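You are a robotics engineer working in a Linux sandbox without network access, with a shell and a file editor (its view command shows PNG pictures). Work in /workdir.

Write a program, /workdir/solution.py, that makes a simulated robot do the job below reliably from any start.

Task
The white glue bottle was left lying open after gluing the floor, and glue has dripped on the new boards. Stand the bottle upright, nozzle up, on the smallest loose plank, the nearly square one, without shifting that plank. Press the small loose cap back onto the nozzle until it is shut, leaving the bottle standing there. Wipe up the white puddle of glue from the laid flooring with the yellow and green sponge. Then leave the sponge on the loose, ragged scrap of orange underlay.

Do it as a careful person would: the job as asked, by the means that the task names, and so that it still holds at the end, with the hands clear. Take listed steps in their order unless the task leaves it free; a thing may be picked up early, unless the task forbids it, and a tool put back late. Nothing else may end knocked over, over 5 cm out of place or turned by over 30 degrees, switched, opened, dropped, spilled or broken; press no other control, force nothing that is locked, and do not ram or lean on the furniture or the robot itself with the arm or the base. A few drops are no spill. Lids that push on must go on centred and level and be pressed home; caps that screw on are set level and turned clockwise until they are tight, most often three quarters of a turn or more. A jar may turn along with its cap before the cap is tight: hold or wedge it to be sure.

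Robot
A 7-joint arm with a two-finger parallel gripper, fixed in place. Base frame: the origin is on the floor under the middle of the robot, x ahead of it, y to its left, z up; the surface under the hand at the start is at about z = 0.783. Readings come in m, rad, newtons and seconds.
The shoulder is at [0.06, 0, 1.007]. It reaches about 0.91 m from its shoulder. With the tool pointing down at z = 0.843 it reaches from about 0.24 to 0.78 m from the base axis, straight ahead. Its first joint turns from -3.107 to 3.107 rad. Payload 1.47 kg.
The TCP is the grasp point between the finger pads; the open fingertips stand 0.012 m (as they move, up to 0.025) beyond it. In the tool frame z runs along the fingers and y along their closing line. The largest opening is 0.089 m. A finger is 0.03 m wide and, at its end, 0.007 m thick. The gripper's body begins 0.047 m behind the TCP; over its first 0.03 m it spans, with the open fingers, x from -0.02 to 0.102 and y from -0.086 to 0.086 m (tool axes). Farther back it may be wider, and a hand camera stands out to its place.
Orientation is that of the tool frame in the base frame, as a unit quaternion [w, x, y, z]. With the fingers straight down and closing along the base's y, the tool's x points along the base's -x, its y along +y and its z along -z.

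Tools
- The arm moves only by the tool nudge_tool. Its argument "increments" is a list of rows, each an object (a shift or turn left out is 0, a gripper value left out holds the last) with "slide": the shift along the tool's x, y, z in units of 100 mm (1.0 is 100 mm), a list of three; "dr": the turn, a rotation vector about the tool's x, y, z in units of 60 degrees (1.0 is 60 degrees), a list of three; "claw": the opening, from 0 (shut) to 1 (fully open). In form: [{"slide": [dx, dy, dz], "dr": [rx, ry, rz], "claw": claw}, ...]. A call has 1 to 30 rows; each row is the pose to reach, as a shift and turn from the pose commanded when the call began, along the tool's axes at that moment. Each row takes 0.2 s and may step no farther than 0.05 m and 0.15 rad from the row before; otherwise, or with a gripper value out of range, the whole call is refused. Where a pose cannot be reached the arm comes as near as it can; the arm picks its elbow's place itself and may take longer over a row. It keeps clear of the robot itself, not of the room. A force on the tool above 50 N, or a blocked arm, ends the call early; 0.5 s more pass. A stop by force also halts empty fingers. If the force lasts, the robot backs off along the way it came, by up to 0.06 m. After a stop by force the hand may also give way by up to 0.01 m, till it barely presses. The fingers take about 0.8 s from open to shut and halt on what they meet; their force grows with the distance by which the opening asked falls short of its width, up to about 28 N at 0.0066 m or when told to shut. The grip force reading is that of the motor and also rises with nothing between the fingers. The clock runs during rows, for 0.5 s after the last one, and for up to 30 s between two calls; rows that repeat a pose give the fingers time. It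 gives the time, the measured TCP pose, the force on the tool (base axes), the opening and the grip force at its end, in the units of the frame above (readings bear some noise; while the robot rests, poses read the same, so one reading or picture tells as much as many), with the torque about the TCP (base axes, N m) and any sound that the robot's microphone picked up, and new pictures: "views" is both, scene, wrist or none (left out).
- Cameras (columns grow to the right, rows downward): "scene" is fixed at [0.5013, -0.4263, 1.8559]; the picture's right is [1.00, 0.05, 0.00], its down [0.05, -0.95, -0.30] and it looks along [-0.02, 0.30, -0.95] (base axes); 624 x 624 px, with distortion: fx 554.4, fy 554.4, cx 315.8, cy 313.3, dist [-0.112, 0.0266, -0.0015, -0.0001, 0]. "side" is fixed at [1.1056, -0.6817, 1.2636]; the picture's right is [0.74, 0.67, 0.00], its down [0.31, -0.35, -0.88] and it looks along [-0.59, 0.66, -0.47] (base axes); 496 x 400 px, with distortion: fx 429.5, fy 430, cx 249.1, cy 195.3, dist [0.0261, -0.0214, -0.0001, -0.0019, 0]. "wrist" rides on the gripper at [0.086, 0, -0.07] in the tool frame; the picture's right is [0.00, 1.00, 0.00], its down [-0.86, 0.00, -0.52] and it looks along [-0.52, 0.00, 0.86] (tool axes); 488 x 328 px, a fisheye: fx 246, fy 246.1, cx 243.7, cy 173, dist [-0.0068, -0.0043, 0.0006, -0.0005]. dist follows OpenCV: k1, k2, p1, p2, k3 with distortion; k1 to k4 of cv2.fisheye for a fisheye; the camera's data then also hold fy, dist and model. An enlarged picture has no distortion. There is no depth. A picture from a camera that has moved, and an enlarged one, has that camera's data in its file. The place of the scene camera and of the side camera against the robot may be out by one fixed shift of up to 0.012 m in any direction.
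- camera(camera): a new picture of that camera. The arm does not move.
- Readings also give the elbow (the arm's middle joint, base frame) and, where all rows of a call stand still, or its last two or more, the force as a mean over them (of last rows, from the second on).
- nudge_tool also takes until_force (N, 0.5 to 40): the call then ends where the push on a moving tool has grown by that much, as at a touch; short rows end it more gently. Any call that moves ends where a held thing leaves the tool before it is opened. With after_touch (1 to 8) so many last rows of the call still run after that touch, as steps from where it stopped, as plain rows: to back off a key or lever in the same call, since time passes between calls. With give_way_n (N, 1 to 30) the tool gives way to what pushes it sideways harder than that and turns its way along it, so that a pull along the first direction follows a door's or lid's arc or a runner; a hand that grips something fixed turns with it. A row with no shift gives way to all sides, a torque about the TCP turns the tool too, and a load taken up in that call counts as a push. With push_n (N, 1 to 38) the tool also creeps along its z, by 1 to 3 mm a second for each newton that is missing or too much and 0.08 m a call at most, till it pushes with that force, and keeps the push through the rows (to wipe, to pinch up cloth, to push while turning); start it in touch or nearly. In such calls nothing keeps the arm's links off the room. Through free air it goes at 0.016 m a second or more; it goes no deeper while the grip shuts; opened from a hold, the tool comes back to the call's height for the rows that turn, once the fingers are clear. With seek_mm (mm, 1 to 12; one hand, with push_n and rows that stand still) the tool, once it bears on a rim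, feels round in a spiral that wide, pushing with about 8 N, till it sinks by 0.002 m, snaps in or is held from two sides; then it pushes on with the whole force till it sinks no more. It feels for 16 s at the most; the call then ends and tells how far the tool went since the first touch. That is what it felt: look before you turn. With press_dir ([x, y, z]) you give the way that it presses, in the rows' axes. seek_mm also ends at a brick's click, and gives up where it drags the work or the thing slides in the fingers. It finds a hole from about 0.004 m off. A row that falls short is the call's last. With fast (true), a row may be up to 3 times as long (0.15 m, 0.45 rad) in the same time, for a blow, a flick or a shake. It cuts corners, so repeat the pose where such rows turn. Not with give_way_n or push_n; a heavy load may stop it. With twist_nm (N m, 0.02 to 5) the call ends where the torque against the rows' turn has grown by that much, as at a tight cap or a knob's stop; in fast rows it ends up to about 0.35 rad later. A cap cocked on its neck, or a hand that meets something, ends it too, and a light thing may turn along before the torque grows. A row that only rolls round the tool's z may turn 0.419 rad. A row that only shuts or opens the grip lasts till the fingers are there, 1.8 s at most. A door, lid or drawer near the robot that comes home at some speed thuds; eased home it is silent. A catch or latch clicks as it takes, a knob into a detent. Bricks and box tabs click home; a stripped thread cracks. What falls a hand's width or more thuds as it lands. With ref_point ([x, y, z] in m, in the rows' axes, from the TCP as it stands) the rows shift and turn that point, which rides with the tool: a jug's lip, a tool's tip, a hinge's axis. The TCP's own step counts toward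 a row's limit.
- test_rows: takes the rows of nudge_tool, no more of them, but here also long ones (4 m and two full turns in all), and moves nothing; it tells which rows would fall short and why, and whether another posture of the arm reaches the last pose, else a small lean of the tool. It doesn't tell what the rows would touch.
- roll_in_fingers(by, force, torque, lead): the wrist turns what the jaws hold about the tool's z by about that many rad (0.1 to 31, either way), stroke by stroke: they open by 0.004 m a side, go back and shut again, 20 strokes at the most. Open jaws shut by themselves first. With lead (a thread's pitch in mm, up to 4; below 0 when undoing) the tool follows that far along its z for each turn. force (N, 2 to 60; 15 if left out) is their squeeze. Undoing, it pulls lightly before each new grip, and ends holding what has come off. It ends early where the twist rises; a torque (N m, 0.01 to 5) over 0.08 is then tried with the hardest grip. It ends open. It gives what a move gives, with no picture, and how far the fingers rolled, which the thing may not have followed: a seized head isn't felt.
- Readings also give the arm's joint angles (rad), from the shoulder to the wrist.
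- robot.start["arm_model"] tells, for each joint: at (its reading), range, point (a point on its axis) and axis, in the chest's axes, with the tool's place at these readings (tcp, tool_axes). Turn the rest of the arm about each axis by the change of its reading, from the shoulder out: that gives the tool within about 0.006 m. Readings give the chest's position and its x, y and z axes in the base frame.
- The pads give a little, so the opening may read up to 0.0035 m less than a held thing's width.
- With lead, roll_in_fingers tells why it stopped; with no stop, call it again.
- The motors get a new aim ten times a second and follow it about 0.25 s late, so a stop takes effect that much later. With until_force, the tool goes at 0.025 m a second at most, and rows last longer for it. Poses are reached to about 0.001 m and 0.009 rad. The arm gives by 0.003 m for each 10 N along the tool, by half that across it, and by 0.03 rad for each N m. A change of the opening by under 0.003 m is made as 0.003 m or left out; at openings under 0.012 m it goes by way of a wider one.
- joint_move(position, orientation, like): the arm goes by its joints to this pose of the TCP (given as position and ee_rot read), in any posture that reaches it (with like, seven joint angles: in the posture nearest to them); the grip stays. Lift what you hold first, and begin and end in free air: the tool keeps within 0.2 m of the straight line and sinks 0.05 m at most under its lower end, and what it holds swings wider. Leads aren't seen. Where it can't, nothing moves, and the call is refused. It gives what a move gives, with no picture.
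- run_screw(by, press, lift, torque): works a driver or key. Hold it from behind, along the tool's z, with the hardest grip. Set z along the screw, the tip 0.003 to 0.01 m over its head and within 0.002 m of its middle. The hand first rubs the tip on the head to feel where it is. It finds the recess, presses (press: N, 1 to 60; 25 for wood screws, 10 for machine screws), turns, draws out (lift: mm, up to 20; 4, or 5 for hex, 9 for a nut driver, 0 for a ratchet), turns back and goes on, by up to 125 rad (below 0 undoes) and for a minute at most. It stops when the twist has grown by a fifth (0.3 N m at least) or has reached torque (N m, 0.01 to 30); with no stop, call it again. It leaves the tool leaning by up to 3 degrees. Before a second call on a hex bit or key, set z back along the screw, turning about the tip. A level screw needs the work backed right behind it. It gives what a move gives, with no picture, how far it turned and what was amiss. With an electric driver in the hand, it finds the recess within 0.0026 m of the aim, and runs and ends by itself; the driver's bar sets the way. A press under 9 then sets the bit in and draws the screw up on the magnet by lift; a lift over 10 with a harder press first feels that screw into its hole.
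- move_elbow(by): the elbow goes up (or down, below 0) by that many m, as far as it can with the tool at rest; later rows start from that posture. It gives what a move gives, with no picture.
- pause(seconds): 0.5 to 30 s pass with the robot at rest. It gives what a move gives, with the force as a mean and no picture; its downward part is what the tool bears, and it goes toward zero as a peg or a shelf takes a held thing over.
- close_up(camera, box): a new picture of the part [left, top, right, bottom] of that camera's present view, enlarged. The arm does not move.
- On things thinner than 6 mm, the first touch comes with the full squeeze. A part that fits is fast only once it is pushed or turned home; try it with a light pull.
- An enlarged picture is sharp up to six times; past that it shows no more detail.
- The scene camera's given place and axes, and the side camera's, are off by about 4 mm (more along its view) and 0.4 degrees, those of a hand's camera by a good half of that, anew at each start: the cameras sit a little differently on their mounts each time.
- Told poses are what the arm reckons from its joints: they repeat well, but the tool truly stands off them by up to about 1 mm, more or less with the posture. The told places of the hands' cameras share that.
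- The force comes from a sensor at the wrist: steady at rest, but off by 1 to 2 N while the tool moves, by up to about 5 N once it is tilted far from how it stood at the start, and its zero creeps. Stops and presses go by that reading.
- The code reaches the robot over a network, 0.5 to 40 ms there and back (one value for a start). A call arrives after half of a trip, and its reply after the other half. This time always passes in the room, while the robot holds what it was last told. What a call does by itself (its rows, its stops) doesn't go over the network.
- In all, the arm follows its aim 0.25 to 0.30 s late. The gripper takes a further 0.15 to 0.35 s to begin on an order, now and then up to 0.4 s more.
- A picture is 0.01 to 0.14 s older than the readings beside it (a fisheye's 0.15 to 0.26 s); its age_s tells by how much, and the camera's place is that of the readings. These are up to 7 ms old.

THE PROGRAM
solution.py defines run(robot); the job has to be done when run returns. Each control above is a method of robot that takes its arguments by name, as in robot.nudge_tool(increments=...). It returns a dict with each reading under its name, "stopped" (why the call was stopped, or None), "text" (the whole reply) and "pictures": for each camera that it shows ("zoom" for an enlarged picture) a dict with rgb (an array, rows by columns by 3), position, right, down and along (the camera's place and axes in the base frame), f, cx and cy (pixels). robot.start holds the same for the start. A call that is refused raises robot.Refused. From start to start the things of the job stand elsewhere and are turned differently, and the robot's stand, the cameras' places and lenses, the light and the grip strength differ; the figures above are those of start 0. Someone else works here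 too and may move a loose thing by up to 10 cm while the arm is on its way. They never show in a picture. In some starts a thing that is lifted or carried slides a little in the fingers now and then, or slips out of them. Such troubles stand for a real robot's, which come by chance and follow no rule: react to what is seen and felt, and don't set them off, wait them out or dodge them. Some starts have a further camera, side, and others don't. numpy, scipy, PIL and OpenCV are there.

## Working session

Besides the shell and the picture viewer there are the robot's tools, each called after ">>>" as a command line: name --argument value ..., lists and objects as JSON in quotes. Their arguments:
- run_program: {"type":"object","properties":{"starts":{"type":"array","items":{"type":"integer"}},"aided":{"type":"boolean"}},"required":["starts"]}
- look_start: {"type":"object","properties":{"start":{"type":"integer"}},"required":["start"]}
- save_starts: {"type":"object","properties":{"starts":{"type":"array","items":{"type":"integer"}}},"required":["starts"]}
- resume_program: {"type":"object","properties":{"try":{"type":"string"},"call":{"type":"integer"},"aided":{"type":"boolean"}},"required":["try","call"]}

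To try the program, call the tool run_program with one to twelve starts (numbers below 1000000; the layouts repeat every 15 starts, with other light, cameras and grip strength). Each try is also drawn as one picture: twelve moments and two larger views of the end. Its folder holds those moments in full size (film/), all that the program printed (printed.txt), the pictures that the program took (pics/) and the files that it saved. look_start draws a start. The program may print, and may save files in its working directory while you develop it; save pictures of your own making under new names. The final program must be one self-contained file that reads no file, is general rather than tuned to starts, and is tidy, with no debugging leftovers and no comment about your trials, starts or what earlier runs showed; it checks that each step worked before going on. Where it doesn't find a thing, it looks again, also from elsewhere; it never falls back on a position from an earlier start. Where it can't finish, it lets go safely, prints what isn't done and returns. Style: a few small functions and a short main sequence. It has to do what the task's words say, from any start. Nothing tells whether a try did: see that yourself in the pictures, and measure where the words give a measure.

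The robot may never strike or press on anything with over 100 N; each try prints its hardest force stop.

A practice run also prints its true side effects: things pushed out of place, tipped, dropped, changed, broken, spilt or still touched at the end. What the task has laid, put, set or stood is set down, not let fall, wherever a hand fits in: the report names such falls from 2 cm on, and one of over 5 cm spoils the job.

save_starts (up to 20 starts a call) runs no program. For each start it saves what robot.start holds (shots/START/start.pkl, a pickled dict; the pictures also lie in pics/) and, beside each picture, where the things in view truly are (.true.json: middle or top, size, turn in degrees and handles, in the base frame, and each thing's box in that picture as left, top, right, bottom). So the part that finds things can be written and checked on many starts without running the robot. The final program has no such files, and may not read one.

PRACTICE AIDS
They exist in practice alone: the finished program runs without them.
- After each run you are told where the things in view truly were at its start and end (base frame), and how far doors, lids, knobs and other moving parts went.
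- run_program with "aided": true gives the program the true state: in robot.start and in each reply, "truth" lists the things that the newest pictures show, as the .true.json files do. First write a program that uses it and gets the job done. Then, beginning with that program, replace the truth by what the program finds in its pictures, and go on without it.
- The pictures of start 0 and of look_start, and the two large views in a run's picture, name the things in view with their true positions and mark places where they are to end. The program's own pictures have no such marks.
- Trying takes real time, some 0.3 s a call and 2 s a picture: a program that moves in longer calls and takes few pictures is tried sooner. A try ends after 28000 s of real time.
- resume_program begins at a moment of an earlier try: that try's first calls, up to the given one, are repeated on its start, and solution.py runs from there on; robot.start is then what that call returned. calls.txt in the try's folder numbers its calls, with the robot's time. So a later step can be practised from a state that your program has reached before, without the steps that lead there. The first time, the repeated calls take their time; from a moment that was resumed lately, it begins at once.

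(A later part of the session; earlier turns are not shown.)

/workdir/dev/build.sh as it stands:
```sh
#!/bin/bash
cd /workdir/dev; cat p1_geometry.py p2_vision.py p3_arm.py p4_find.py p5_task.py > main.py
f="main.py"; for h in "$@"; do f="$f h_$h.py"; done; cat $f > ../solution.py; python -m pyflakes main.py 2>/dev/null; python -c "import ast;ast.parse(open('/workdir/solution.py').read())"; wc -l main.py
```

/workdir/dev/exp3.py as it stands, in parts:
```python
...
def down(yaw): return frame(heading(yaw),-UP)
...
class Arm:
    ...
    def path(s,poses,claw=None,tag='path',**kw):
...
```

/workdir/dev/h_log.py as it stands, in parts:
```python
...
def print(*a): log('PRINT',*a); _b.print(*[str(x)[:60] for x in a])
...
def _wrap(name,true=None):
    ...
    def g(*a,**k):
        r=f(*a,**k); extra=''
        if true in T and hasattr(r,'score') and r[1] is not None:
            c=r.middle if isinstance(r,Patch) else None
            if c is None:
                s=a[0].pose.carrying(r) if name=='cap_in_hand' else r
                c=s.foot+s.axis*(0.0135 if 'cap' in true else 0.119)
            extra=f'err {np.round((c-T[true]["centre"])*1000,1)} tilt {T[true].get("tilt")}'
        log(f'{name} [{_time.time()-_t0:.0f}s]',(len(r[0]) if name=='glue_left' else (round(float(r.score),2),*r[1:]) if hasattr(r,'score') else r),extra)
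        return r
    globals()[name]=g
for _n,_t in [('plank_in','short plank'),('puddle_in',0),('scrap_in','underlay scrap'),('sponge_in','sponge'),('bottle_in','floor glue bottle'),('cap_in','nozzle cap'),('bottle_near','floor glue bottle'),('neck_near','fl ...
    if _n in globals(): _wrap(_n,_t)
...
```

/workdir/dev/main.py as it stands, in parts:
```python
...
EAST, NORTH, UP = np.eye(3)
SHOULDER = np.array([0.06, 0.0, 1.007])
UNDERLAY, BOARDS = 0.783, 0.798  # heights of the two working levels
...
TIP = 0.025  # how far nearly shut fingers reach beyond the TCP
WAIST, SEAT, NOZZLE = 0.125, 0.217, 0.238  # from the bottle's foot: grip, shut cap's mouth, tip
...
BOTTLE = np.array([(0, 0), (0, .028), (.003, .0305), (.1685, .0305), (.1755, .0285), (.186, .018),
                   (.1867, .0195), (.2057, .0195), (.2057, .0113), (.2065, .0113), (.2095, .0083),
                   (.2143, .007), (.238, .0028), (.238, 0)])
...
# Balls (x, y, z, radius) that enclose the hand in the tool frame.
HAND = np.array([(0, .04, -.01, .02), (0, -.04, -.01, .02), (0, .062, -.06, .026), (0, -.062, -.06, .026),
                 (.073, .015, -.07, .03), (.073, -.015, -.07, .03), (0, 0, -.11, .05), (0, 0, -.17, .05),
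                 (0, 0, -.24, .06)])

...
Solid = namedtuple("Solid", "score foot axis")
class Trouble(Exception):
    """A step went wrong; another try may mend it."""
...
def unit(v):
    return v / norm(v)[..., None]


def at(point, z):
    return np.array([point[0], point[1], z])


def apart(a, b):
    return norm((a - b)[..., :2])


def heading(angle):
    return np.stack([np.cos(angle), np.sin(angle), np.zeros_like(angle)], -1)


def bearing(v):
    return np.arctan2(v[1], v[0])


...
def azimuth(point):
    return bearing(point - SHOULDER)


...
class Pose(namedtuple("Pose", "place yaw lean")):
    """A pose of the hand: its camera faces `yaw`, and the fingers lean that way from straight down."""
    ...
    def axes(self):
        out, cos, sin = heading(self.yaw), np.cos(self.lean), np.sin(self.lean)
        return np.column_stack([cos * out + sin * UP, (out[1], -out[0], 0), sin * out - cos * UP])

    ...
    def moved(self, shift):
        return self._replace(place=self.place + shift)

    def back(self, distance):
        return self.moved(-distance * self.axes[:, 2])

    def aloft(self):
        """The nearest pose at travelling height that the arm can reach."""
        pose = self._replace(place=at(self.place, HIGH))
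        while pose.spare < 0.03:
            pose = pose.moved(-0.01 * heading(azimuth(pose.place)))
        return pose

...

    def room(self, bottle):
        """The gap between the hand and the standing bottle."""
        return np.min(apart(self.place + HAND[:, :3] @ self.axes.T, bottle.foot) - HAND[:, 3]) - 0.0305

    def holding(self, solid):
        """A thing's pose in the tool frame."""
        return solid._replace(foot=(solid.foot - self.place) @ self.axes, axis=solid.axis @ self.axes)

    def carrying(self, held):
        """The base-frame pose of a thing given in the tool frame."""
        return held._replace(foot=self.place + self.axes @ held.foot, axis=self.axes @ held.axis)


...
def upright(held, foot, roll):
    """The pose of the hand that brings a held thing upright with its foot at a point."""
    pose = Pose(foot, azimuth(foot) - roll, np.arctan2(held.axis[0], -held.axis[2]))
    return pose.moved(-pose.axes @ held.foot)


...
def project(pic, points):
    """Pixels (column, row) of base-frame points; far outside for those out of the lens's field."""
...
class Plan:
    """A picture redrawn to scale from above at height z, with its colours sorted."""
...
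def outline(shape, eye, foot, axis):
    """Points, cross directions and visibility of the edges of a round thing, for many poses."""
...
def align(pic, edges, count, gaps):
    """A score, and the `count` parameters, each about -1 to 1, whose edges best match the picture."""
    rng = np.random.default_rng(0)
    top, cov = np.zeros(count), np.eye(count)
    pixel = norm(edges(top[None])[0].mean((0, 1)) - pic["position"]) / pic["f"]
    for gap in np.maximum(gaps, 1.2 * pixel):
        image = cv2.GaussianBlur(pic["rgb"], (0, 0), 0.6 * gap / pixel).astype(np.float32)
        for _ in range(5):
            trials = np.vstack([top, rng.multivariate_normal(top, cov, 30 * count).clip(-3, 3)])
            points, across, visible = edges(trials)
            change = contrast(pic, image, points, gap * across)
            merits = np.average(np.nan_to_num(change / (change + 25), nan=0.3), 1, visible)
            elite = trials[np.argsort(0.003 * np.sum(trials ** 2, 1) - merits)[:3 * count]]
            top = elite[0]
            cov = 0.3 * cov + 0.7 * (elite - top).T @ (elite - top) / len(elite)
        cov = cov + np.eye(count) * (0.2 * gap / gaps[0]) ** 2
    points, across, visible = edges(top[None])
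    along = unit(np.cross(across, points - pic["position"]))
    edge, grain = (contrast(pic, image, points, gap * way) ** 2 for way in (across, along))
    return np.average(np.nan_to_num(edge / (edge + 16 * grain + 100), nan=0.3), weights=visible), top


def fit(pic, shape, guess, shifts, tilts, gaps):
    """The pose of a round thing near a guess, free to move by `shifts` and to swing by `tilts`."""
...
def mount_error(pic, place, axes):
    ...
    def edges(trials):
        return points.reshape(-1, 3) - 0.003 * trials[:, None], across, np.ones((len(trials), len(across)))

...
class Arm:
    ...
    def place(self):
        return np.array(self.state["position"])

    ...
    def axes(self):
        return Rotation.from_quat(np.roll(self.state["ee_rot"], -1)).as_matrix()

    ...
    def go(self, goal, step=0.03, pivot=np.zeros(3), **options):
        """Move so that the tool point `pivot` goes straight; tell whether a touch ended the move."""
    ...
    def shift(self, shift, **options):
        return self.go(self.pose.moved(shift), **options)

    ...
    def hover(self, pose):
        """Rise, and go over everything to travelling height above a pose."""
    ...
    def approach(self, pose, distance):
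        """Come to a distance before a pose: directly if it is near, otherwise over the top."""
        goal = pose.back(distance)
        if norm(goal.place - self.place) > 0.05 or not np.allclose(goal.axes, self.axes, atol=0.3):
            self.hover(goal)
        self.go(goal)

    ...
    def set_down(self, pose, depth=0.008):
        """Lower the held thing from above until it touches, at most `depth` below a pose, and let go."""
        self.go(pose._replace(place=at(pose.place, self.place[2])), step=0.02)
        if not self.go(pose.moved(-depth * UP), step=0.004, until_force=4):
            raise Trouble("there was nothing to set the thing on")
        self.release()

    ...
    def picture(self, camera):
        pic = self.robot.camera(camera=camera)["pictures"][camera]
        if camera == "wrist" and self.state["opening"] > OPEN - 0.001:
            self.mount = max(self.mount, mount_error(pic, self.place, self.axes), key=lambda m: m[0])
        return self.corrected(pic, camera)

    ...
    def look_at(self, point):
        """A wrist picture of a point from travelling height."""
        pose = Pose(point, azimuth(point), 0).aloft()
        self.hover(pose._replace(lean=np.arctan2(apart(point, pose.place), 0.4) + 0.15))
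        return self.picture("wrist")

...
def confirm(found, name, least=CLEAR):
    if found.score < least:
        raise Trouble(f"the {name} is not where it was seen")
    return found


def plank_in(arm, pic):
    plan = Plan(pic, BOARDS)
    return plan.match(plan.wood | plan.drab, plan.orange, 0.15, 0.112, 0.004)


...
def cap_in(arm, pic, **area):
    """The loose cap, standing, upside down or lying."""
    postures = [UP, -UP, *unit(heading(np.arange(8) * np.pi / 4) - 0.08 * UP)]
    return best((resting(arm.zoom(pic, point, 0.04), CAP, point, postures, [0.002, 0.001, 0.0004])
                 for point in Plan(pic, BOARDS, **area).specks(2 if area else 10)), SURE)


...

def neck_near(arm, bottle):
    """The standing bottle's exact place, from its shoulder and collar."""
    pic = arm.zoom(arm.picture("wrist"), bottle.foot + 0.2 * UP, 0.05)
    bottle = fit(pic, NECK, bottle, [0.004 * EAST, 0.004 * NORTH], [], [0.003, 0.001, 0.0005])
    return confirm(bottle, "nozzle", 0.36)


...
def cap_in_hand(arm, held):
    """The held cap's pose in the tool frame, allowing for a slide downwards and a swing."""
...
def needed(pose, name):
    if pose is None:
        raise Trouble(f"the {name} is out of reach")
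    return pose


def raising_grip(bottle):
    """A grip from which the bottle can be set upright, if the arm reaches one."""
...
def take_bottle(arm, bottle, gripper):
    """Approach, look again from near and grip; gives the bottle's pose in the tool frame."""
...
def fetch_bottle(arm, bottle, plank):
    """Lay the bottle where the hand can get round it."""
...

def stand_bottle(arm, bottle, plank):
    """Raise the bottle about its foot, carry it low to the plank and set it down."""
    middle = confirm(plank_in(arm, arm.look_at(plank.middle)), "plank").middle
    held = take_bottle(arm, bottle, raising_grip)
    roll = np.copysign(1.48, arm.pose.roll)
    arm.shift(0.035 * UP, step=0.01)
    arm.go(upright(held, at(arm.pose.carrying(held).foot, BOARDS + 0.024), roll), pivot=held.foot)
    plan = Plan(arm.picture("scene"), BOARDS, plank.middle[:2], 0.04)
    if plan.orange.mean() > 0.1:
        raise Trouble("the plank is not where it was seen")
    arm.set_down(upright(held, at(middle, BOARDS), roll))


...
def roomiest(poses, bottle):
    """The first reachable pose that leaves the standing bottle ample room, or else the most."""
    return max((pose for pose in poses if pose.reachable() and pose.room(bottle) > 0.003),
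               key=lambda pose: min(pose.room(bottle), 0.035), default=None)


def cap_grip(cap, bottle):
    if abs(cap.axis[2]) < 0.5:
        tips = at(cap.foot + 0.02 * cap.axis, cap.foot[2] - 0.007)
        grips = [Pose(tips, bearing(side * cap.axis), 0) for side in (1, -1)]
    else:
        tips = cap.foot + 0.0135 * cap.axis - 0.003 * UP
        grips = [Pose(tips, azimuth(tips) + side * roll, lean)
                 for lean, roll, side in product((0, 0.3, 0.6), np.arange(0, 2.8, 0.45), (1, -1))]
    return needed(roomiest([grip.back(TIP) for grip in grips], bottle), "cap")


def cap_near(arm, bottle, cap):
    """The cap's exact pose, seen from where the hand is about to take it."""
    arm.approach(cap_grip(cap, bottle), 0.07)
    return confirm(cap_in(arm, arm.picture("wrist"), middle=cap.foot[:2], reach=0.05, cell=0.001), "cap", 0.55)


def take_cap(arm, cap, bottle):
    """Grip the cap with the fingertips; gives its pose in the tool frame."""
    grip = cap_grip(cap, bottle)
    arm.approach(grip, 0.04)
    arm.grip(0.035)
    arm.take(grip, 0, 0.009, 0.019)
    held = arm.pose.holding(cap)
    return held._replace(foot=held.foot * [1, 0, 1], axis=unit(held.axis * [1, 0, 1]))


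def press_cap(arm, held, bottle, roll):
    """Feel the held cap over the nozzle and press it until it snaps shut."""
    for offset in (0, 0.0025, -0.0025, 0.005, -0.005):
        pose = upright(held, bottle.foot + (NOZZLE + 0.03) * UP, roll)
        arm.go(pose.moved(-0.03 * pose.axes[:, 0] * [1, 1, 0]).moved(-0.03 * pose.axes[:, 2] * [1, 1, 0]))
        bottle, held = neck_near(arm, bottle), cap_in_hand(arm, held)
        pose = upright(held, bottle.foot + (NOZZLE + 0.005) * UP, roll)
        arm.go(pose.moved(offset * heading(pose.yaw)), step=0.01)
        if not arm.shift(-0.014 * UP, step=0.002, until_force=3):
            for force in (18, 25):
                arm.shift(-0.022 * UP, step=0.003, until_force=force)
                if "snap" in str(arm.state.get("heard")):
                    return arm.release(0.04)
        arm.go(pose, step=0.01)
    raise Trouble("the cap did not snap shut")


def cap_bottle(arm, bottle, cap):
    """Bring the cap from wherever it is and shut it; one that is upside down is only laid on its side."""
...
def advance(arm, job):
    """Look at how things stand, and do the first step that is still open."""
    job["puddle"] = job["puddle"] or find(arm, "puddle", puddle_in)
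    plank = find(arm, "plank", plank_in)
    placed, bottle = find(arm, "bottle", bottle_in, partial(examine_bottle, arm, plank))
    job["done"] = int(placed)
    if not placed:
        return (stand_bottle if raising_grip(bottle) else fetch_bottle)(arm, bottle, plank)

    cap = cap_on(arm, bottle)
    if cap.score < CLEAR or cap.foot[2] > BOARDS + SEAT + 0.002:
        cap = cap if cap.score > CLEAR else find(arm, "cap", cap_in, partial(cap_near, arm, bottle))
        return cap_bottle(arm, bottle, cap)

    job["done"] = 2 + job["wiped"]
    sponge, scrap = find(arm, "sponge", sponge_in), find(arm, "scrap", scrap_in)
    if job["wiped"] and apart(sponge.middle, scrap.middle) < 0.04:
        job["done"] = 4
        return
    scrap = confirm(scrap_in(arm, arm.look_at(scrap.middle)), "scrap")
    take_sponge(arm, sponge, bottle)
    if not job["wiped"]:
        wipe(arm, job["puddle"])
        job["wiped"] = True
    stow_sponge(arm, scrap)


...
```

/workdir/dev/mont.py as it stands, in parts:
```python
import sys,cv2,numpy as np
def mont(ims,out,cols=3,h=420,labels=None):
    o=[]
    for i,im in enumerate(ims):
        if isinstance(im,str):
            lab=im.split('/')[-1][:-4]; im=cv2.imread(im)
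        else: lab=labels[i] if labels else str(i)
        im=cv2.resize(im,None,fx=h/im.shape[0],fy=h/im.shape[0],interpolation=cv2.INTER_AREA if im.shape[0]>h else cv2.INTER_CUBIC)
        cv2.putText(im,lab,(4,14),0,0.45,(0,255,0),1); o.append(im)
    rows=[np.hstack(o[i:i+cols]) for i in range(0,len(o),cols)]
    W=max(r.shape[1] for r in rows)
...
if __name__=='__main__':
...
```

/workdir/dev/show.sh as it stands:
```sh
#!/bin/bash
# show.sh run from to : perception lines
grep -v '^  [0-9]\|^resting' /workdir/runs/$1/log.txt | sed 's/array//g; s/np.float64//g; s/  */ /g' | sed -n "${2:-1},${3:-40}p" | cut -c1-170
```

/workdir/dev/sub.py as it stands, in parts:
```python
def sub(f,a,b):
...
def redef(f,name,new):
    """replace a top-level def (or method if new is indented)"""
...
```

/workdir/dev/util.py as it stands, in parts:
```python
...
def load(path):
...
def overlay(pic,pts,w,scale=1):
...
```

```bash
cd /workdir; L(){ sed 's/ q \[[^]]*\] F/ F/; s/array//g; s/np.float[0-9]*//g; s/  */ /g' | cut -c1-170; }; grep -v '^resting' runs/015_start114/log.txt | grep -A9 '  63 nudge'| L; grep -B3 -m1 'CONFIRM' runs/015_start112/log.txt | L; ls runs/015_start112/pics | grep 'wrist.png' | head -9 | tr '\n' ' '; ls runs/015_start114/pics | grep png | sed -n 14,26p | tr '\n' ' '
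```

```text
 63 nudge 98.5 [0.512, 0.4285, 0.9459] F [0.2, -0.1, -4.5] 0.0601 28.3 
 65 nudge 100.6 [0.379, 0.3886, 0.9459] F [-0.1, -0.4, -4.6] 0.0601 27.5 
 66 nudge 102.8 [0.3799, 0.3887, 0.9216] F [0.1, -0.4, -3.4] 0.0601 28.0 {'until_force': 4} stopped in row 8: the force on the tool changed by 
 67 nudge 104.1 [0.3794, 0.389, 0.9216] F [0.0, -0.3, -0.1] 0.0888 0.0 
 68 nudge 106.2 [0.312, 0.4548, 0.9591] F [0.0, -0.1, 0.0] 0.0888 0.2 
 69 nudge 108.0 [0.3125, 0.4539, 1.1299] F [0.1, -0.1, -0.3] 0.0888 0.1 
 70 nudge 111.3 [0.3123, 0.4539, 1.1296] F [-0.2, 0.1, 0.4] 0.0888 0.1 
 71 joint 113.5 [0.1161, 0.3243, 1.13] F [0.0, 0.0, 0.3] 0.0888 0.1 
 72 nudge 114.3 [0.1163, 0.3263, 1.1301] F [-0.2, 0.1, 0.2] 0.0888 0.0 
plank_in [115s] (0.94, ([0.382, 0.381, 0.798]), (0.0)) err [ 4. -6. 8.] tilt 0
 53 joint 78.3 [0.5674, 0.113, 1.1293] F [-0.3, 0.0, -0.1] 0.0889 0.2 
 54 nudge 79.5 [0.5671, 0.1124, 1.1307] F [-0.1, 0.3, 0.4] 0.0889 0.1 
 55 nudge 82.2 [0.6818, 0.1368, 0.8782] F [-0.3, 0.1, 0.4] 0.0889 0.0 
CONFIRM FAILS bottle Solid(score=(0.45322555), foot=([0.6 , 0.0468, 0.814 ]), axis=([0.678 , 0.735 , 0.0108]))
000_wrist.png 015_wrist.png 021_wrist.png 030_wrist.png 054_wrist.png 060_wrist.png 067_wrist.png 085_wrist.png 091_wrist.png 049_scene.png 050_scene.png 051_zoom.png 057_wrist.png 063_wrist.png 070_wrist.png 078_scene.png 089_scene.png 090_scene.png 091_zoom.png 097_wrist.png 098_zoom.png 099_wrist.png 
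```

```bash
cd /workdir; dev/show.sh 015_start114 1 200 | sed -n '9,20p' | cut -c1-130; cat > dev/t_near.py <<'E'
import sys,time,glob; sys.path.insert(0,'/workdir/dev')
from util import load,shot,truth,overlay,mont
exec(open('/workdir/dev/main.py').read())
np.set_printoptions(precision=4,suppress=True,linewidth=200)
def Z(d,n): return load(glob.glob(f'/workdir/runs/{d}/pics/{n:03d}_*.png')[0])
z=Z('015_start112',67); b=Solid(0,np.array([0.5896, 0.0362, 0.8131]),np.array([ 0.6772, 0.7358, 0])); ims=[]
shifts = 0.008 * np.array([EAST, NORTH, unit(b.foot + 0.1 * b.axis - z["position"])]); tilts=[0.04 * np.cross(UP, b.axis), 0.01 * UP]
for r in [fit(z,BOTTLE,b,shifts*.1,np.array(tilts)*.1,[.002,.001]),fit(z,BOTTLE,b,shifts,tilts,[.008,.004,.002,.001])]:
    print(r); p,_,v=outline(BOTTLE,z['position'],r.foot[None],r.axis[None]); ims.append(overlay(z,p[0],v[0],2))
ims+=[cv2.imread('/workdir/runs/015_start114/pics/078_scene.png'),cv2.imread('/workdir/runs/015_start114/pics/089_scene.png')]
mont(ims,'/workdir/pics/m.png',2,500)
E
python dev/t_near.py
```

```text
plank_in [73s] (0.96, ([0.382, 0.381, 0.798]), (0.0)) err [ 4. -6. 8.] tilt 0
plank_in [81s] (0.96, ([0.382, 0.381, 0.798]), (0.0)) err [ 4. -6. 8.] tilt 0
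bottle_in [85s] (0.65, ([0.5154, 0.4234, 0.8285]), ([ 0.7419, -0.6705, 0. ])) err [ 3.7 -4.4 15.5] tilt 90
bottle_near [88s] (0.55, ([0.5107, 0.4301, 0.8167]), ([ 0.7396, -0.6731, -0.0015])) err [-1.3 2. 3.5] tilt 90
plank_in [93s] (0.95, ([0.378, 0.39 , 0.798]), (0.0)) err [0. 3. 8.] tilt 0
bottle_near [98s] (0.65, ([0.5099, 0.4298, 0.8135]), ([ 0.7381, -0.6747, 0.0061])) err [-2.3 1.5 1.2] tilt 90
plank_in [115s] (0.94, ([0.382, 0.381, 0.798]), (0.0)) err [ 4. -6. 8.] tilt 0
plank_in [124s] (0.94, ([0.382, 0.381, 0.798]), (0.0)) err [ 4. -6. 8.] tilt 0
bottle_in [126s] (0.67, ([0.4111, 0.3568, 0.798 ]), ([0., 0., 1.])) err [ 3.1 -3.2 0. ] tilt 0
neck_near [130s] (0.5, ([0.408 , 0.3611, 0.798 ]), ([0., 0., 1.])) err [-0. 1.1 0. ] tilt 0
cap_on [132s] (0.23, ([0.4087, 0.3609, 1.0113]), ([0., 0., 1.])) err [-171.3 110.9 228.8] tilt 0
cap_in [145s] (0.63, ([0.5846, 0.2475, 0.783 ]), ([0., 0., 1.])) err [ 4.6 -2.5 0.5] tilt 0
Solid(score=np.float32(0.611385), foot=array([0.5906, 0.0353, 0.8131]), axis=array([ 0.677 ,  0.736 , -0.0003]))
Solid(score=np.float32(0.44556016), foot=array([0.6004, 0.0459, 0.8147]), axis=array([0.6784, 0.7346, 0.0106]))
```

View /workdir/pics/m.png

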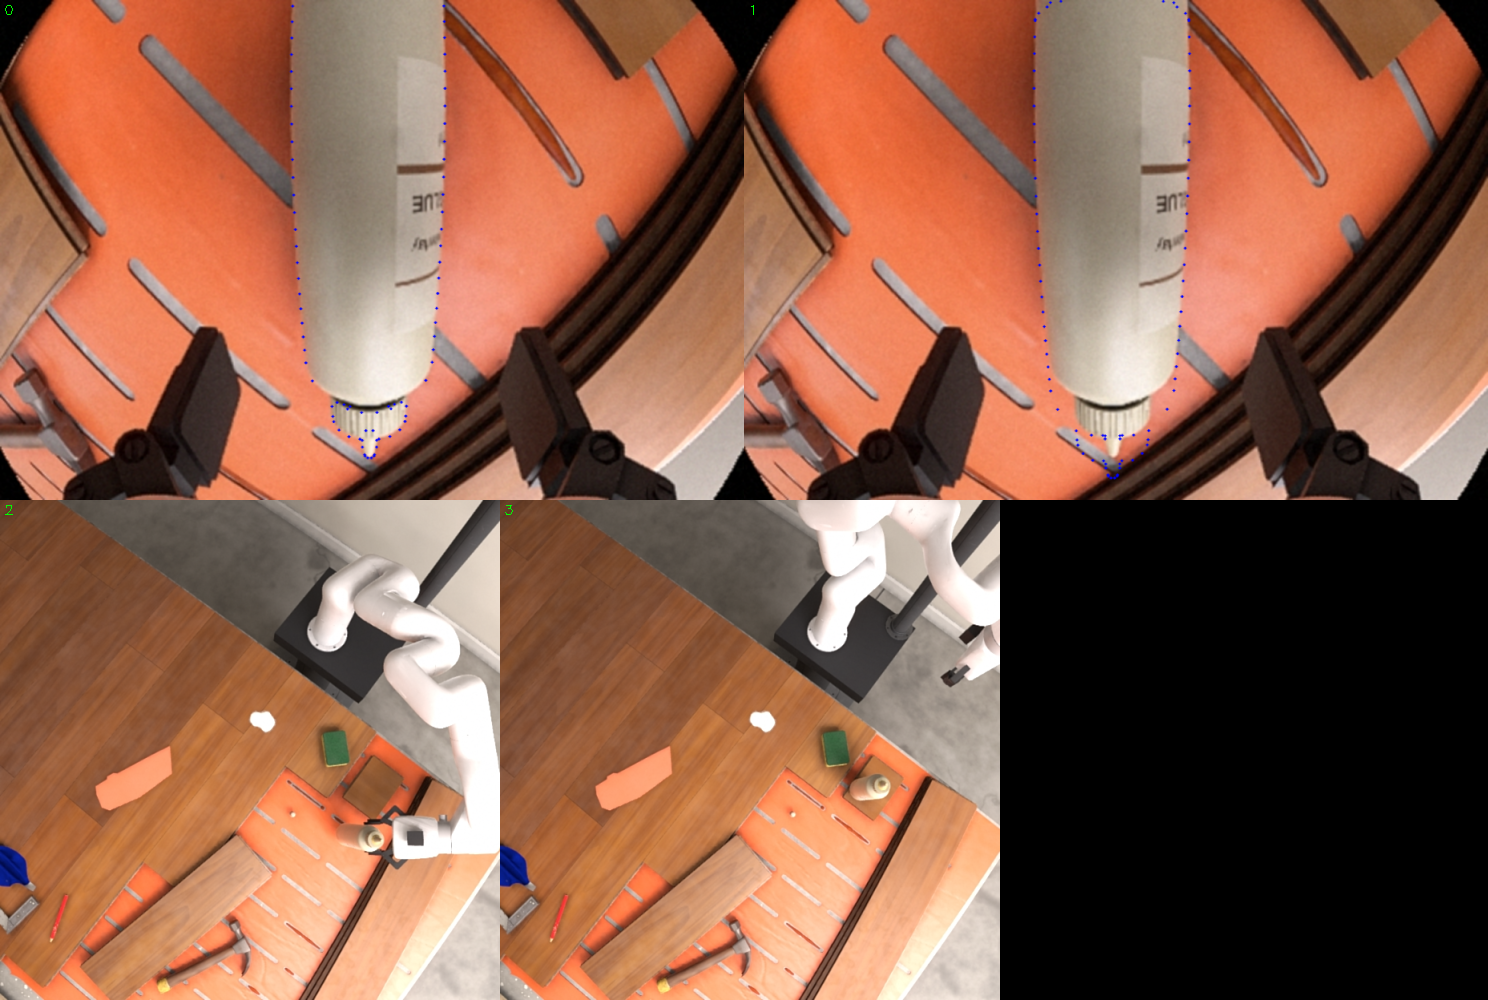

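```bash
cd /workdir; cat > dev/t_x.py <<'E'
import sys,time,glob; sys.path.insert(0,'/workdir/dev')
from util import load,shot,truth,overlay,mont
exec(open('/workdir/dev/main.py').read())
np.set_printoptions(precision=4,suppress=True,linewidth=200)
def Z(d,n): return load(glob.glob(f'/workdir/runs/{d}/pics/{n:03d}_*.png')[0])
z=Z('015_start114',78); b=Solid(0,np.array([0.516, 0.423, 0.821]),UP); ims=[]
for r in [b,fit(z,BOTTLE,b,[.015*EAST,.015*NORTH],[.15*EAST,.15*NORTH],[.008,.004,.002])]:
    print(r); p,_,v=outline(BOTTLE,z['position'],r.foot[None],r.axis[None]); u,w=(project(z,b.foot+.1*UP)*5).astype(int); ims.append(overlay(z,p[0],v[0],5)[w-250:w+250,u-300:u+300])
mont(ims,'/workdir/pics/m.png',2,400)
E
python dev/t_x.py; ls runs/015_start114/ runs/015_start114/film; sed -n 74,84p runs/015_start114/calls.txt | cut -c1-200
```

```text
Solid(score=0, foot=array([0.516, 0.423, 0.821]), axis=array([0., 0., 1.]))
Solid(score=np.float32(0.3306682), foot=array([0.4963, 0.4574, 0.8216]), axis=array([ 0.0208, -0.1071,  0.994 ]))
runs/015_start114/:
calls.txt
film
film.png
log.txt
pics
printed.txt
solution.py

runs/015_start114/film:
00_0s.png
01_8s.png
02_44s.png
03_62s.png
04_99s.png
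05_115s.png
06_159s.png
07_179s.png
08_241s.png
09_307s.png
10_363s.png
11_365s.png
74 115.3 s camera
75 117.4 s close_up
76 118.8 s nudge_tool
77 119.5 s nudge_tool
78 120.9 s joint_move
79 121.7 s nudge_tool
80 121.7 s camera
81 121.8 s close_up
82 122.0 s camera
83 122.1 s close_up
84 123.0 s nudge_tool
```

View /workdir/pics/m.png

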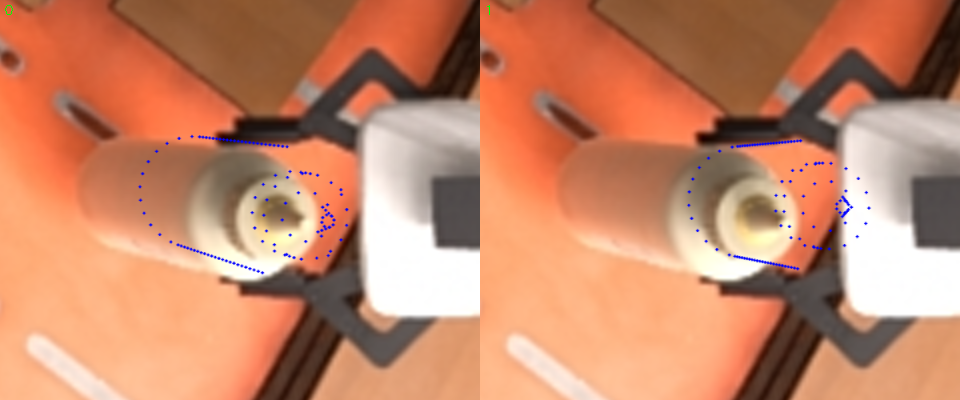

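```bash
cd /workdir/dev; python - <<'E'
from sub import *
sub(2,'''            merits = np.average(np.nan_to_num(change / (change + 25), nan=0.3), 1, visible)
''','''            merits = np.average(np.nan_to_num(change / (change + 25)), 1, (visible & (change >= 0)) + 0.01)
''')
sub(2,'np.ones((len(trials), len(across)))','np.ones((len(trials), len(across)), bool)')
sub(1,'''HAND = np.array([(0, .04, -.01, .02), (0, -.04, -.01, .02), (0, .062, -.06, .026), (0, -.062, -.06, .026),
                 (.073, .015, -.07, .03), (.073, -.015, -.07, .03), (0, 0, -.11, .05), (0, 0, -.17, .05),
                 (0, 0, -.24, .06)])''','''HAND = np.array([(0, 0, .015, .018), (0, .04, -.01, .02), (0, -.04, -.01, .02), (0, .062, -.06, .026),
                 (0, -.062, -.06, .026), (.073, .015, -.07, .03), (.073, -.015, -.07, .03), (0, 0, -.11, .05),
                 (0, 0, -.17, .05), (0, 0, -.24, .06)])''')
redef(1,'room','''    def room(self, bottle):
        """The gap between the standing bottle and the hand, with the wrist joint behind it."""
        joint = self.back(0.247).place - 0.076 * heading(azimuth(self.place))
        centres = np.vstack([self.place + HAND[:, :3] @ self.axes.T, joint])
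        heights = np.arange(0, 0.25, 0.01)
        aside = apart(centres, bottle.foot)[:, None] - np.interp(heights, *BOTTLE[1:-1].T)
        return np.min(np.hypot(aside.clip(0), centres[:, 2:] - bottle.foot[2] - heights).T - [*HAND[:, 3], 0.055])
''')
sub(4,'''def neck_near(''','''def bottle_in_hand(arm, held):
    """The held bottle's pose in the tool frame, allowing for a slide and a swing."""
    pose = arm.pose
    bottle, out = pose.carrying(held), heading(pose.yaw)
    seen = fit(arm.picture("wrist"), BOTTLE, bottle, [0.01 * out, 0.006 * UP], [0.08 * out], [0.006, 0.003, 0.001])
    return pose.holding(seen) if seen.score > 0.36 else held


def neck_near(''')
redef(5,'stand_bottle','''def stand_bottle(arm, bottle, spot, clearance=0.024):
    """Raise the bottle about its foot, carry it low to a spot on the boards' level and set it down."""
    held = take_bottle(arm, bottle, raising_grip)
    roll = np.copysign(1.48, arm.pose.roll)
    arm.shift(0.035 * UP, step=0.01)
    arm.go(upright(held, at(arm.pose.carrying(held).foot, BOARDS + clearance), roll), pivot=held.foot)
    held = bottle_in_hand(arm, held)
    arm.go(upright(held, at(arm.pose.carrying(held).foot, BOARDS + clearance), roll))
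    if Plan(arm.picture("scene"), BOARDS, spot[:2], 0.035).orange.mean() > 0.1:
        raise Trouble("the plank is not where it was seen")
    arm.go(upright(held, at(spot, BOARDS + clearance), roll), step=0.02)
    arm.set_down(upright(bottle_in_hand(arm, held), at(spot, BOARDS), roll))
''')
sub(5,'''        return (stand_bottle if raising_grip(bottle) else fetch_bottle)(arm, bottle, plank)
''','''        if not raising_grip(bottle):
            return fetch_bottle(arm, bottle, plank)
        return stand_bottle(arm, bottle, confirm(plank_in(arm, arm.look_at(plank.middle)), "plank").middle)
''')
redef(5,'cap_grip','''def cap_grip(cap, bottle):
    """A grip across the cap that keeps the hand clear of the bottle, if there is one."""
    if abs(cap.axis[2]) < 0.5:
        tips = at(cap.foot + 0.02 * cap.axis, cap.foot[2] - 0.007)
        grips = [Pose(tips, bearing(side * cap.axis), 0) for side in (1, -1)]
    else:
        tips = cap.foot + 0.0135 * cap.axis - 0.003 * UP
        grips = [Pose(tips, azimuth(tips) + side * roll, lean)
                 for lean, roll, side in product((0, -0.3, 0.3), np.arange(0, 2.8, 0.45), (1, -1))]
    return roomiest([grip.back(TIP) for grip in grips], bottle)
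''')
redef(5,'cap_near','''def cap_near(arm, bottle, cap):
    """The cap's exact pose, seen from where the hand is about to take it, or else from past the bottle."""
    grip = cap_grip(cap, bottle)
    if grip:
        arm.approach(grip, 0.07)
    else:
        arm.hover(Pose(cap.foot, bearing(cap.foot - bottle.foot), 0))
    return confirm(cap_in(arm, arm.picture("wrist"), middle=cap.foot[:2], reach=0.05, cell=0.001), "cap", 0.55)
''')
sub(5,'''    grip = cap_grip(cap, bottle)
    arm.approach(grip, 0.04)''','''    grip = needed(cap_grip(cap, bottle), "cap")
    arm.approach(grip, 0.04)''')
sub(5,'''def press_cap(''','''def bare_floor(arm, plank, taken):
    """The spot nearest to the plank on a wide, bare stretch of the laid boards, well away from a taken one."""
    plan = Plan(next(arm.views()), BOARDS)
    room = ndimage.distance_transform_edt(ndimage.binary_closing(plan.wood, iterations=2)) * plan.cell
    spots = plan.points[(room > 0.085) & (abs(apart(plan.points, SHOULDER) - 0.47) < 0.15)
                        & (apart(plan.points, taken) > 0.18)]
    return needed(min(spots, key=partial(apart, plank.middle), default=None), "bare floor")


def free_cap(arm, bottle, cap, plank):
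    """Set the bottle aside, and move the cap, which has come to lie too near it, out into the open."""
    aside = bottle._replace(foot=bare_floor(arm, plank, cap.foot))
    stand_bottle(arm, bottle, aside.foot, 0.045)
    spot = bare_floor(arm, plank, aside.foot)
    take_cap(arm, cap_near(arm, aside, cap), aside)
    arm.go(arm.pose.aloft())
    arm.set_down(Pose(at(spot, arm.picked.place[2]), azimuth(spot) - arm.picked.roll, arm.picked.lean))


def press_cap(''')
sub(5,'''        return cap_bottle(arm, bottle, cap)
''','''        return cap_bottle(arm, bottle, cap) if cap_grip(cap, bottle) else free_cap(arm, bottle, cap, plank)
''')
sub(5,'''        arm.go(pose.moved(-0.03 * pose.axes[:, 0] * [1, 1, 0]).moved(-0.03 * pose.axes[:, 2] * [1, 1, 0]))
        bottle, held = neck_near(arm, bottle), cap_in_hand(arm, held)
        pose = upright(held, bottle.foot + (NOZZLE + 0.005) * UP, roll)
''','''        look = pose._replace(place=bottle.foot + 0.2 * UP - pose.axes @ (0.025, 0, 0.105))
        corner = look._replace(place=at(look.place, max(pose.place[2], look.place[2])))
        arm.go(corner)
        arm.go(look)
        bottle, held = neck_near(arm, bottle), cap_in_hand(arm, held)
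        arm.go(corner)
        pose = upright(held, bottle.foot + (NOZZLE + 0.005) * UP, roll)
''')
sub('h_log.py',"('bottle_near','floor glue bottle'),","('bottle_near','floor glue bottle'),('bottle_in_hand','floor glue bottle'),('bare_floor',0),")
sub('h_log.py',"if name=='cap_in_hand' else","if 'in_hand' in name else")
E
./build.sh log; python t_near.py; cat > t_floor.py <<'E'
import sys,time,glob; sys.path.insert(0,'/workdir/dev')
from util import load,shot,truth,overlay,mont
exec(open('/workdir/dev/main.py').read())
np.set_printoptions(precision=2,suppress=True,linewidth=200)
ims=[]
for d in sorted(glob.glob('/workdir/runs/015*')):
    pic=load(sorted(glob.glob(d+'/pics/*_scene.png'))[1])
    class A:
        def views(s): yield pic
    pl=plank_in(None,pic)
    a=bare_floor(A(),pl,pl.middle); b=bare_floor(A(),pl,a); print(d[-3:],a-pl.middle,b-pl.middle)
    im=pic['rgb'][:,:,::-1].copy()
    for p,c in((a,(255,0,0)),(b,(0,255,0))): cv2.circle(im,project(pic,p).astype(int),10,c,3)
    ims.append(im)
mont(ims,'/workdir/pics/m.png',5,280)
E
python t_floor.py
```

```text
950 main.py
Solid(score=np.float32(0.6102108), foot=array([0.5907, 0.0352, 0.813 ]), axis=array([ 0.6767,  0.7363, -0.0003]))
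Solid(score=np.float32(0.6127713), foot=array([0.5878, 0.032 , 0.8134]), axis=array([0.6766, 0.7363, 0.0031]))
102 [0.06 0.23 0.  ] [-0.03 -0.27  0.  ]
104 [-0.02 -0.18  0.  ] [0.14 0.23 0.  ]
107 [0.09 0.22 0.  ] [ 0.15 -0.32  0.  ]
108 [0.   0.21 0.  ] [0.18 0.23 0.  ]
109 [-0.04  0.22  0.  ] [0.14 0.23 0.  ]
110 [0.08 0.22 0.  ] [ 0.15 -0.32  0.  ]
111 [ 0.15 -0.32  0.  ] [-0.04 -0.45  0.  ]
112 [0.1  0.24 0.  ] [ 0.15 -0.32  0.  ]
113 [-0.05 -0.22  0.  ] [0.07 0.23 0.  ]
114 [ 0.15 -0.32  0.  ] [-0.01 -0.47  0.  ]
```

View /workdir/pics/m.png

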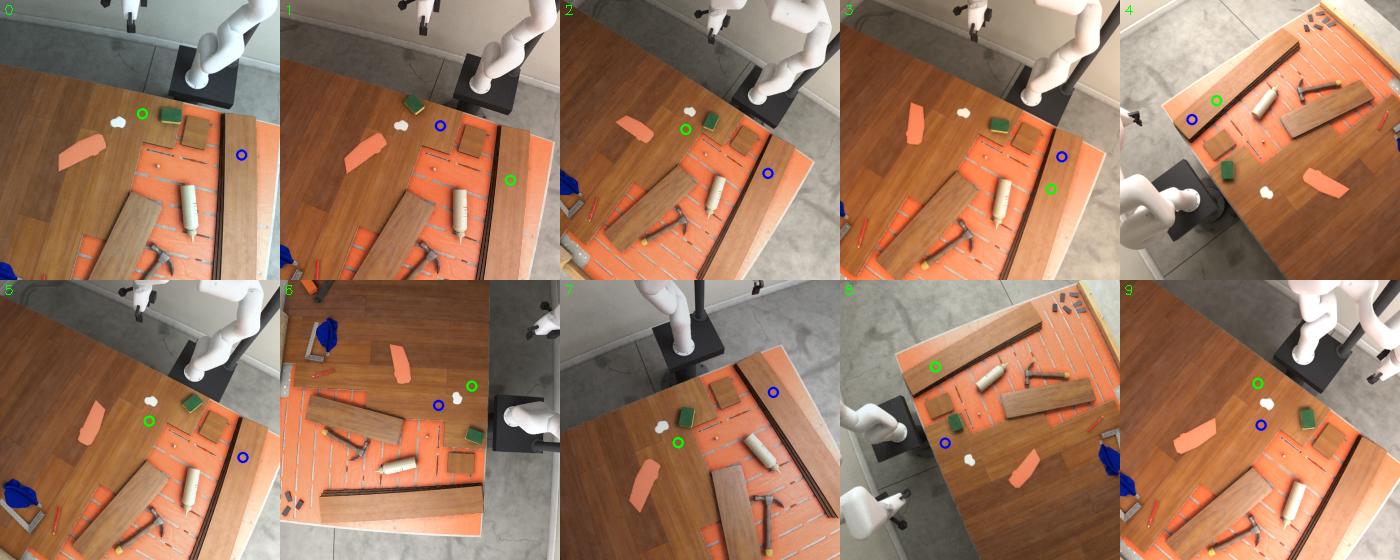

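```bash
cd /workdir/dev; python - <<'E'
from sub import *
redef(5,'bare_floor','''def bare_floor(arm, plank, taken):
    """The spot nearest to the plank on a wide, bare stretch of the laid boards, well away from a taken one."""
    plan = Plan(next(arm.views()), BOARDS)
    room = ndimage.distance_transform_edt(ndimage.binary_closing(plan.wood, iterations=2)) * plan.cell
    labels = ndimage.label(room > 0.03)[0]
    laid = labels == np.bincount(labels[labels > 0], minlength=1).argmax()
    spots = plan.points[laid & (room > 0.085) & (abs(apart(plan.points, SHOULDER) - 0.47) < 0.15)
                        & (apart(plan.points, taken) > 0.18)]
    return needed(min(spots, key=partial(apart, plank.middle), default=None), "bare floor")
''')
E
./build.sh log; python t_floor.py | tr '\n' ' '
```

```text
952 main.py
102 [-0.03 -0.27  0.  ] [ 0.21 -0.32  0.  ] 104 [-0.02 -0.18  0.  ] [ 0.19 -0.32  0.  ] 107 [ 0.15 -0.32  0.  ] [-0.06 -0.43  0.  ] 108 [ 0.15 -0.32  0.  ] [-0.06 -0.42  0.  ] 109 [ 0.15 -0.32  0.  ] [-0.05 -0.43  0.  ] 110 [ 0.15 -0.32  0.  ] [ 0.33 -0.32  0.  ] 111 [ 0.15 -0.32  0.  ] [-0.04 -0.45  0.  ] 112 [ 0.15 -0.32  0.  ] [-0.06 -0.43  0.  ] 113 [-0.05 -0.22  0.  ] [ 0.15 -0.32  0.  ] 114 [ 0.15 -0.32  0.  ] [-0.01 -0.47  0.  ] 
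```

>>> run_program --starts '[108,109,112,114,115,116,117,118]' --aided true

```text
start 108: the program ran to its end; ended at 351 s after 238 calls; force stops 0; side effects: none; picture: runs/016_start108/film.png
truly, at the start (base frame, m): floor glue bottle middle [0.7, 0.128, 0.813], turned -73.0 degrees; short plank middle [0.328, 0.087, 0.79], turned 0.0 degrees; sponge middle [0.347, -0.067, 0.814]; underlay scrap middle [0.559, -0.489, 0.799], turned -107.0 degrees; nozzle cap middle [0.53, -0.05, 0.796], turned -90.0 degrees
truly, at the end (base frame, m): floor glue bottle middle [0.331, 0.085, 0.917], turned -158.0 degrees; short plank middle [0.328, 0.088, 0.79], turned 0.0 degrees; sponge middle [0.563, -0.477, 0.817]; underlay scrap middle [0.557, -0.49, 0.799], turned -107.0 degrees; nozzle cap middle [0.331, 0.085, 1.028], turned -66.0 degrees
The job is done.
real 406s

start 109: the program ran to its end; ended at 686 s after 464 calls; force stops 0; side effects: none; picture: runs/016_start109/film.png
truly, at the start (base frame, m): floor glue bottle middle [0.75, 0.178, 0.813], turned -73.0 degrees; short plank middle [0.378, 0.137, 0.79], turned 0.0 degrees; sponge middle [0.332, -0.01, 0.814]; underlay scrap middle [0.704, -0.385, 0.799], turned -25.0 degrees; nozzle cap middle [0.58, 0.0, 0.796], turned -90.0 degrees
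truly, at the end (base frame, m): floor glue bottle middle [0.382, 0.136, 0.917], turned -153.0 degrees; short plank middle [0.378, 0.137, 0.79], turned 0.0 degrees; sponge middle [0.694, -0.381, 0.817]; underlay scrap middle [0.703, -0.383, 0.799], turned -25.0 degrees; nozzle cap middle [0.382, 0.136, 1.028], turned -55.0 degrees
Looking again: the fingers lost their hold
Looking again: the fingers lost their hold
The job is done.
real 796s

start 112: the program ran to its end; ended at 597 s after 411 calls; force stops 0; side effects: none; picture: runs/016_start112/film.png
truly, at the start (base frame, m): floor glue bottle middle [0.8, 0.128, 0.813], turned -73.0 degrees; short plank middle [0.428, 0.087, 0.79], turned 0.0 degrees; sponge middle [0.478, -0.145, 0.814]; underlay scrap middle [0.707, -0.456, 0.799], turned -3.0 degrees; nozzle cap middle [0.63, -0.05, 0.796], turned -90.0 degrees; full plank middle [0.755, 0.342, 0.82], turned -82.0 degrees; full plank middle [0.751, 0.333, 0.805], turned -83.0 degrees; full plank middle [0.747, 0.324, 0.79], turned -84.0 degrees
truly, at the end (base frame, m): floor glue bottle middle [0.429, 0.091, 0.917], turned 27.0 degrees; short plank middle [0.428, 0.087, 0.79], turned 0.0 degrees; sponge middle [0.696, -0.459, 0.817]; underlay scrap middle [0.704, -0.453, 0.799], turned -3.0 degrees; nozzle cap middle [0.429, 0.091, 1.028], turned -71.0 degrees
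Looking again: the bottle is not where it was seen
Looking again: the fingers lost their hold
Looking again: there was nothing to set the thing on
The job is done.
real 600s

start 114: the program ran to its end; ended at 506 s after 304 calls; force stops 0; side effects: none; picture: runs/016_start114/film.png
truly, at the start (base frame, m): floor glue bottle middle [0.75, 0.428, 0.813], turned -73.0 degrees; short plank middle [0.378, 0.387, 0.79], turned 0.0 degrees; sponge middle [0.361, 0.233, 0.814]; underlay scrap middle [0.772, -0.169, 0.799], turned -161.0 degrees; nozzle cap middle [0.58, 0.25, 0.796], turned -90.0 degrees
truly, at the end (base frame, m): floor glue bottle middle [0.378, 0.394, 0.917], turned -125.0 degrees; short plank middle [0.378, 0.387, 0.79], turned 0.0 degrees; sponge middle [0.793, -0.162, 0.817]; underlay scrap middle [0.771, -0.168, 0.799], turned -161.0 degrees; nozzle cap middle [0.378, 0.394, 1.028], turned -63.0 degrees
The job is done.
real 624s

start 115: the program ran to its end; ended at 522 s after 341 calls; force stops 0; side effects: glue bottle/cap tipped; short plank was pushed out of place; sponge was laid on the spill, not wiped over it; picture: runs/016_start115/film.png
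truly, at the start (base frame, m): floor glue bottle middle [0.7, 0.128, 0.813], turned -73.0 degrees; short plank middle [0.328, 0.087, 0.79], turned 0.0 degrees; sponge middle [0.251, -0.057, 0.814]; underlay scrap middle [0.621, -0.416, 0.799], turned 175.0 degrees; nozzle cap middle [0.53, -0.05, 0.796], turned -90.0 degrees
truly, at the end (base frame, m): floor glue bottle middle [0.561, -0.047, 0.902], turned -160.0 degrees; short plank middle [0.222, 0.068, 0.79], turned 8.0 degrees; sponge middle [0.251, -0.057, 0.814]; underlay scrap middle [0.621, -0.416, 0.799], turned 175.0 degrees; nozzle cap middle [0.557, -0.197, 0.805], turned 128.0 degrees
Looking again: a pose was out of reach
Looking again: a pose was out of reach
Looking again: a pose was out of reach
Looking again: a pose was out of reach
Looking again: the fingers lost their hold
Looking again: the bottle is not where it was seen
Looking again: there was nothing to set the thing on
Not done: standing the bottle on the plank; shutting the cap; wiping u
real 383s

start 116: the program ran to its end; ended at 514 s after 433 calls; force stops 0; side effects: sponge was laid on the spill, not wiped over it; picture: runs/016_start116/film.png
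truly, at the start (base frame, m): floor glue bottle middle [0.7, 0.078, 0.813], turned -73.0 degrees; short plank middle [0.328, 0.037, 0.79], turned 0.0 degrees; sponge middle [0.337, -0.115, 0.814]; underlay scrap middle [0.57, -0.579, 0.799], turned -101.0 degrees; nozzle cap middle [0.53, -0.1, 0.796], turned -90.0 degrees
truly, at the end (base frame, m): floor glue bottle middle [0.328, 0.039, 0.917], turned 23.0 degrees; short plank middle [0.328, 0.037, 0.79], turned 0.0 degrees; sponge middle [0.337, -0.115, 0.814]; underlay scrap middle [0.57, -0.579, 0.799], turned -101.0 degrees; full plank middle [0.655, 0.292, 0.82], turned -82.0 degrees; full plank middle [0.651, 0.283, 0.805], turned -83.0 degrees; nozzle cap middle [0.328, 0.039, 1.028], turned -68.0 degrees; full plank middle [0.647, 0.274, 0.79], turned -84.0 degrees
Looking again: the bottle is not where it was seen
Looking again: the bottle is not where it was seen
Looking again: the bottle is not where it was seen
Looking again: the bottle is nowhere to be seen
Looking again: the bottle is nowhere to be seen
Looking again: the bottle is nowhere to be seen
Not done: shutting the cap; wiping up the glue; leaving the sponge on 
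real 509s

start 117: the program ran to its end; ended at 446 s after 294 calls; force stops 0; side effects: none; picture: runs/016_start117/film.png
truly, at the start (base frame, m): floor glue bottle middle [0.75, 0.078, 0.813], turned -73.0 degrees; short plank middle [0.378, 0.037, 0.79], turned 0.0 degrees; sponge middle [0.335, -0.092, 0.814]; underlay scrap middle [0.607, -0.456, 0.799], turned -6.0 degrees; nozzle cap middle [0.58, -0.1, 0.796], turned -90.0 degrees
truly, at the end (base frame, m): floor glue bottle middle [0.383, 0.04, 0.917], turned 21.0 degrees; short plank middle [0.378, 0.037, 0.79], turned 0.0 degrees; sponge middle [0.595, -0.457, 0.817]; underlay scrap middle [0.607, -0.456, 0.799], turned -6.0 degrees; nozzle cap middle [0.383, 0.04, 1.028], turned -60.0 degrees
Looking again: there was nothing to set the thing on
The job is done.
real 489s

start 118: the program ran to its end; ended at 465 s after 326 calls; force stops 0; side effects: none; picture: runs/016_start118/film.png
truly, at the start (base frame, m): floor glue bottle middle [0.75, 0.078, 0.813], turned -73.0 degrees; short plank middle [0.378, 0.037, 0.79], turned 0.0 degrees; sponge middle [0.38, -0.146, 0.814]; underlay scrap middle [0.663, -0.438, 0.799], turned 173.0 degrees; nozzle cap middle [0.58, -0.1, 0.796], turned -90.0 degrees
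truly, at the end (base frame, m): floor glue bottle middle [0.38, 0.043, 0.917], turned 22.0 degrees; short plank middle [0.378, 0.038, 0.79], turned 0.0 degrees; sponge middle [0.679, -0.441, 0.817]; underlay scrap middle [0.662, -0.437, 0.799], turned 173.0 degrees; nozzle cap middle [0.38, 0.043, 1.028], turned -61.0 degrees
Looking again: the fingers lost their hold
Looking again: the fingers lost their hold
The job is done.
real 523s
```

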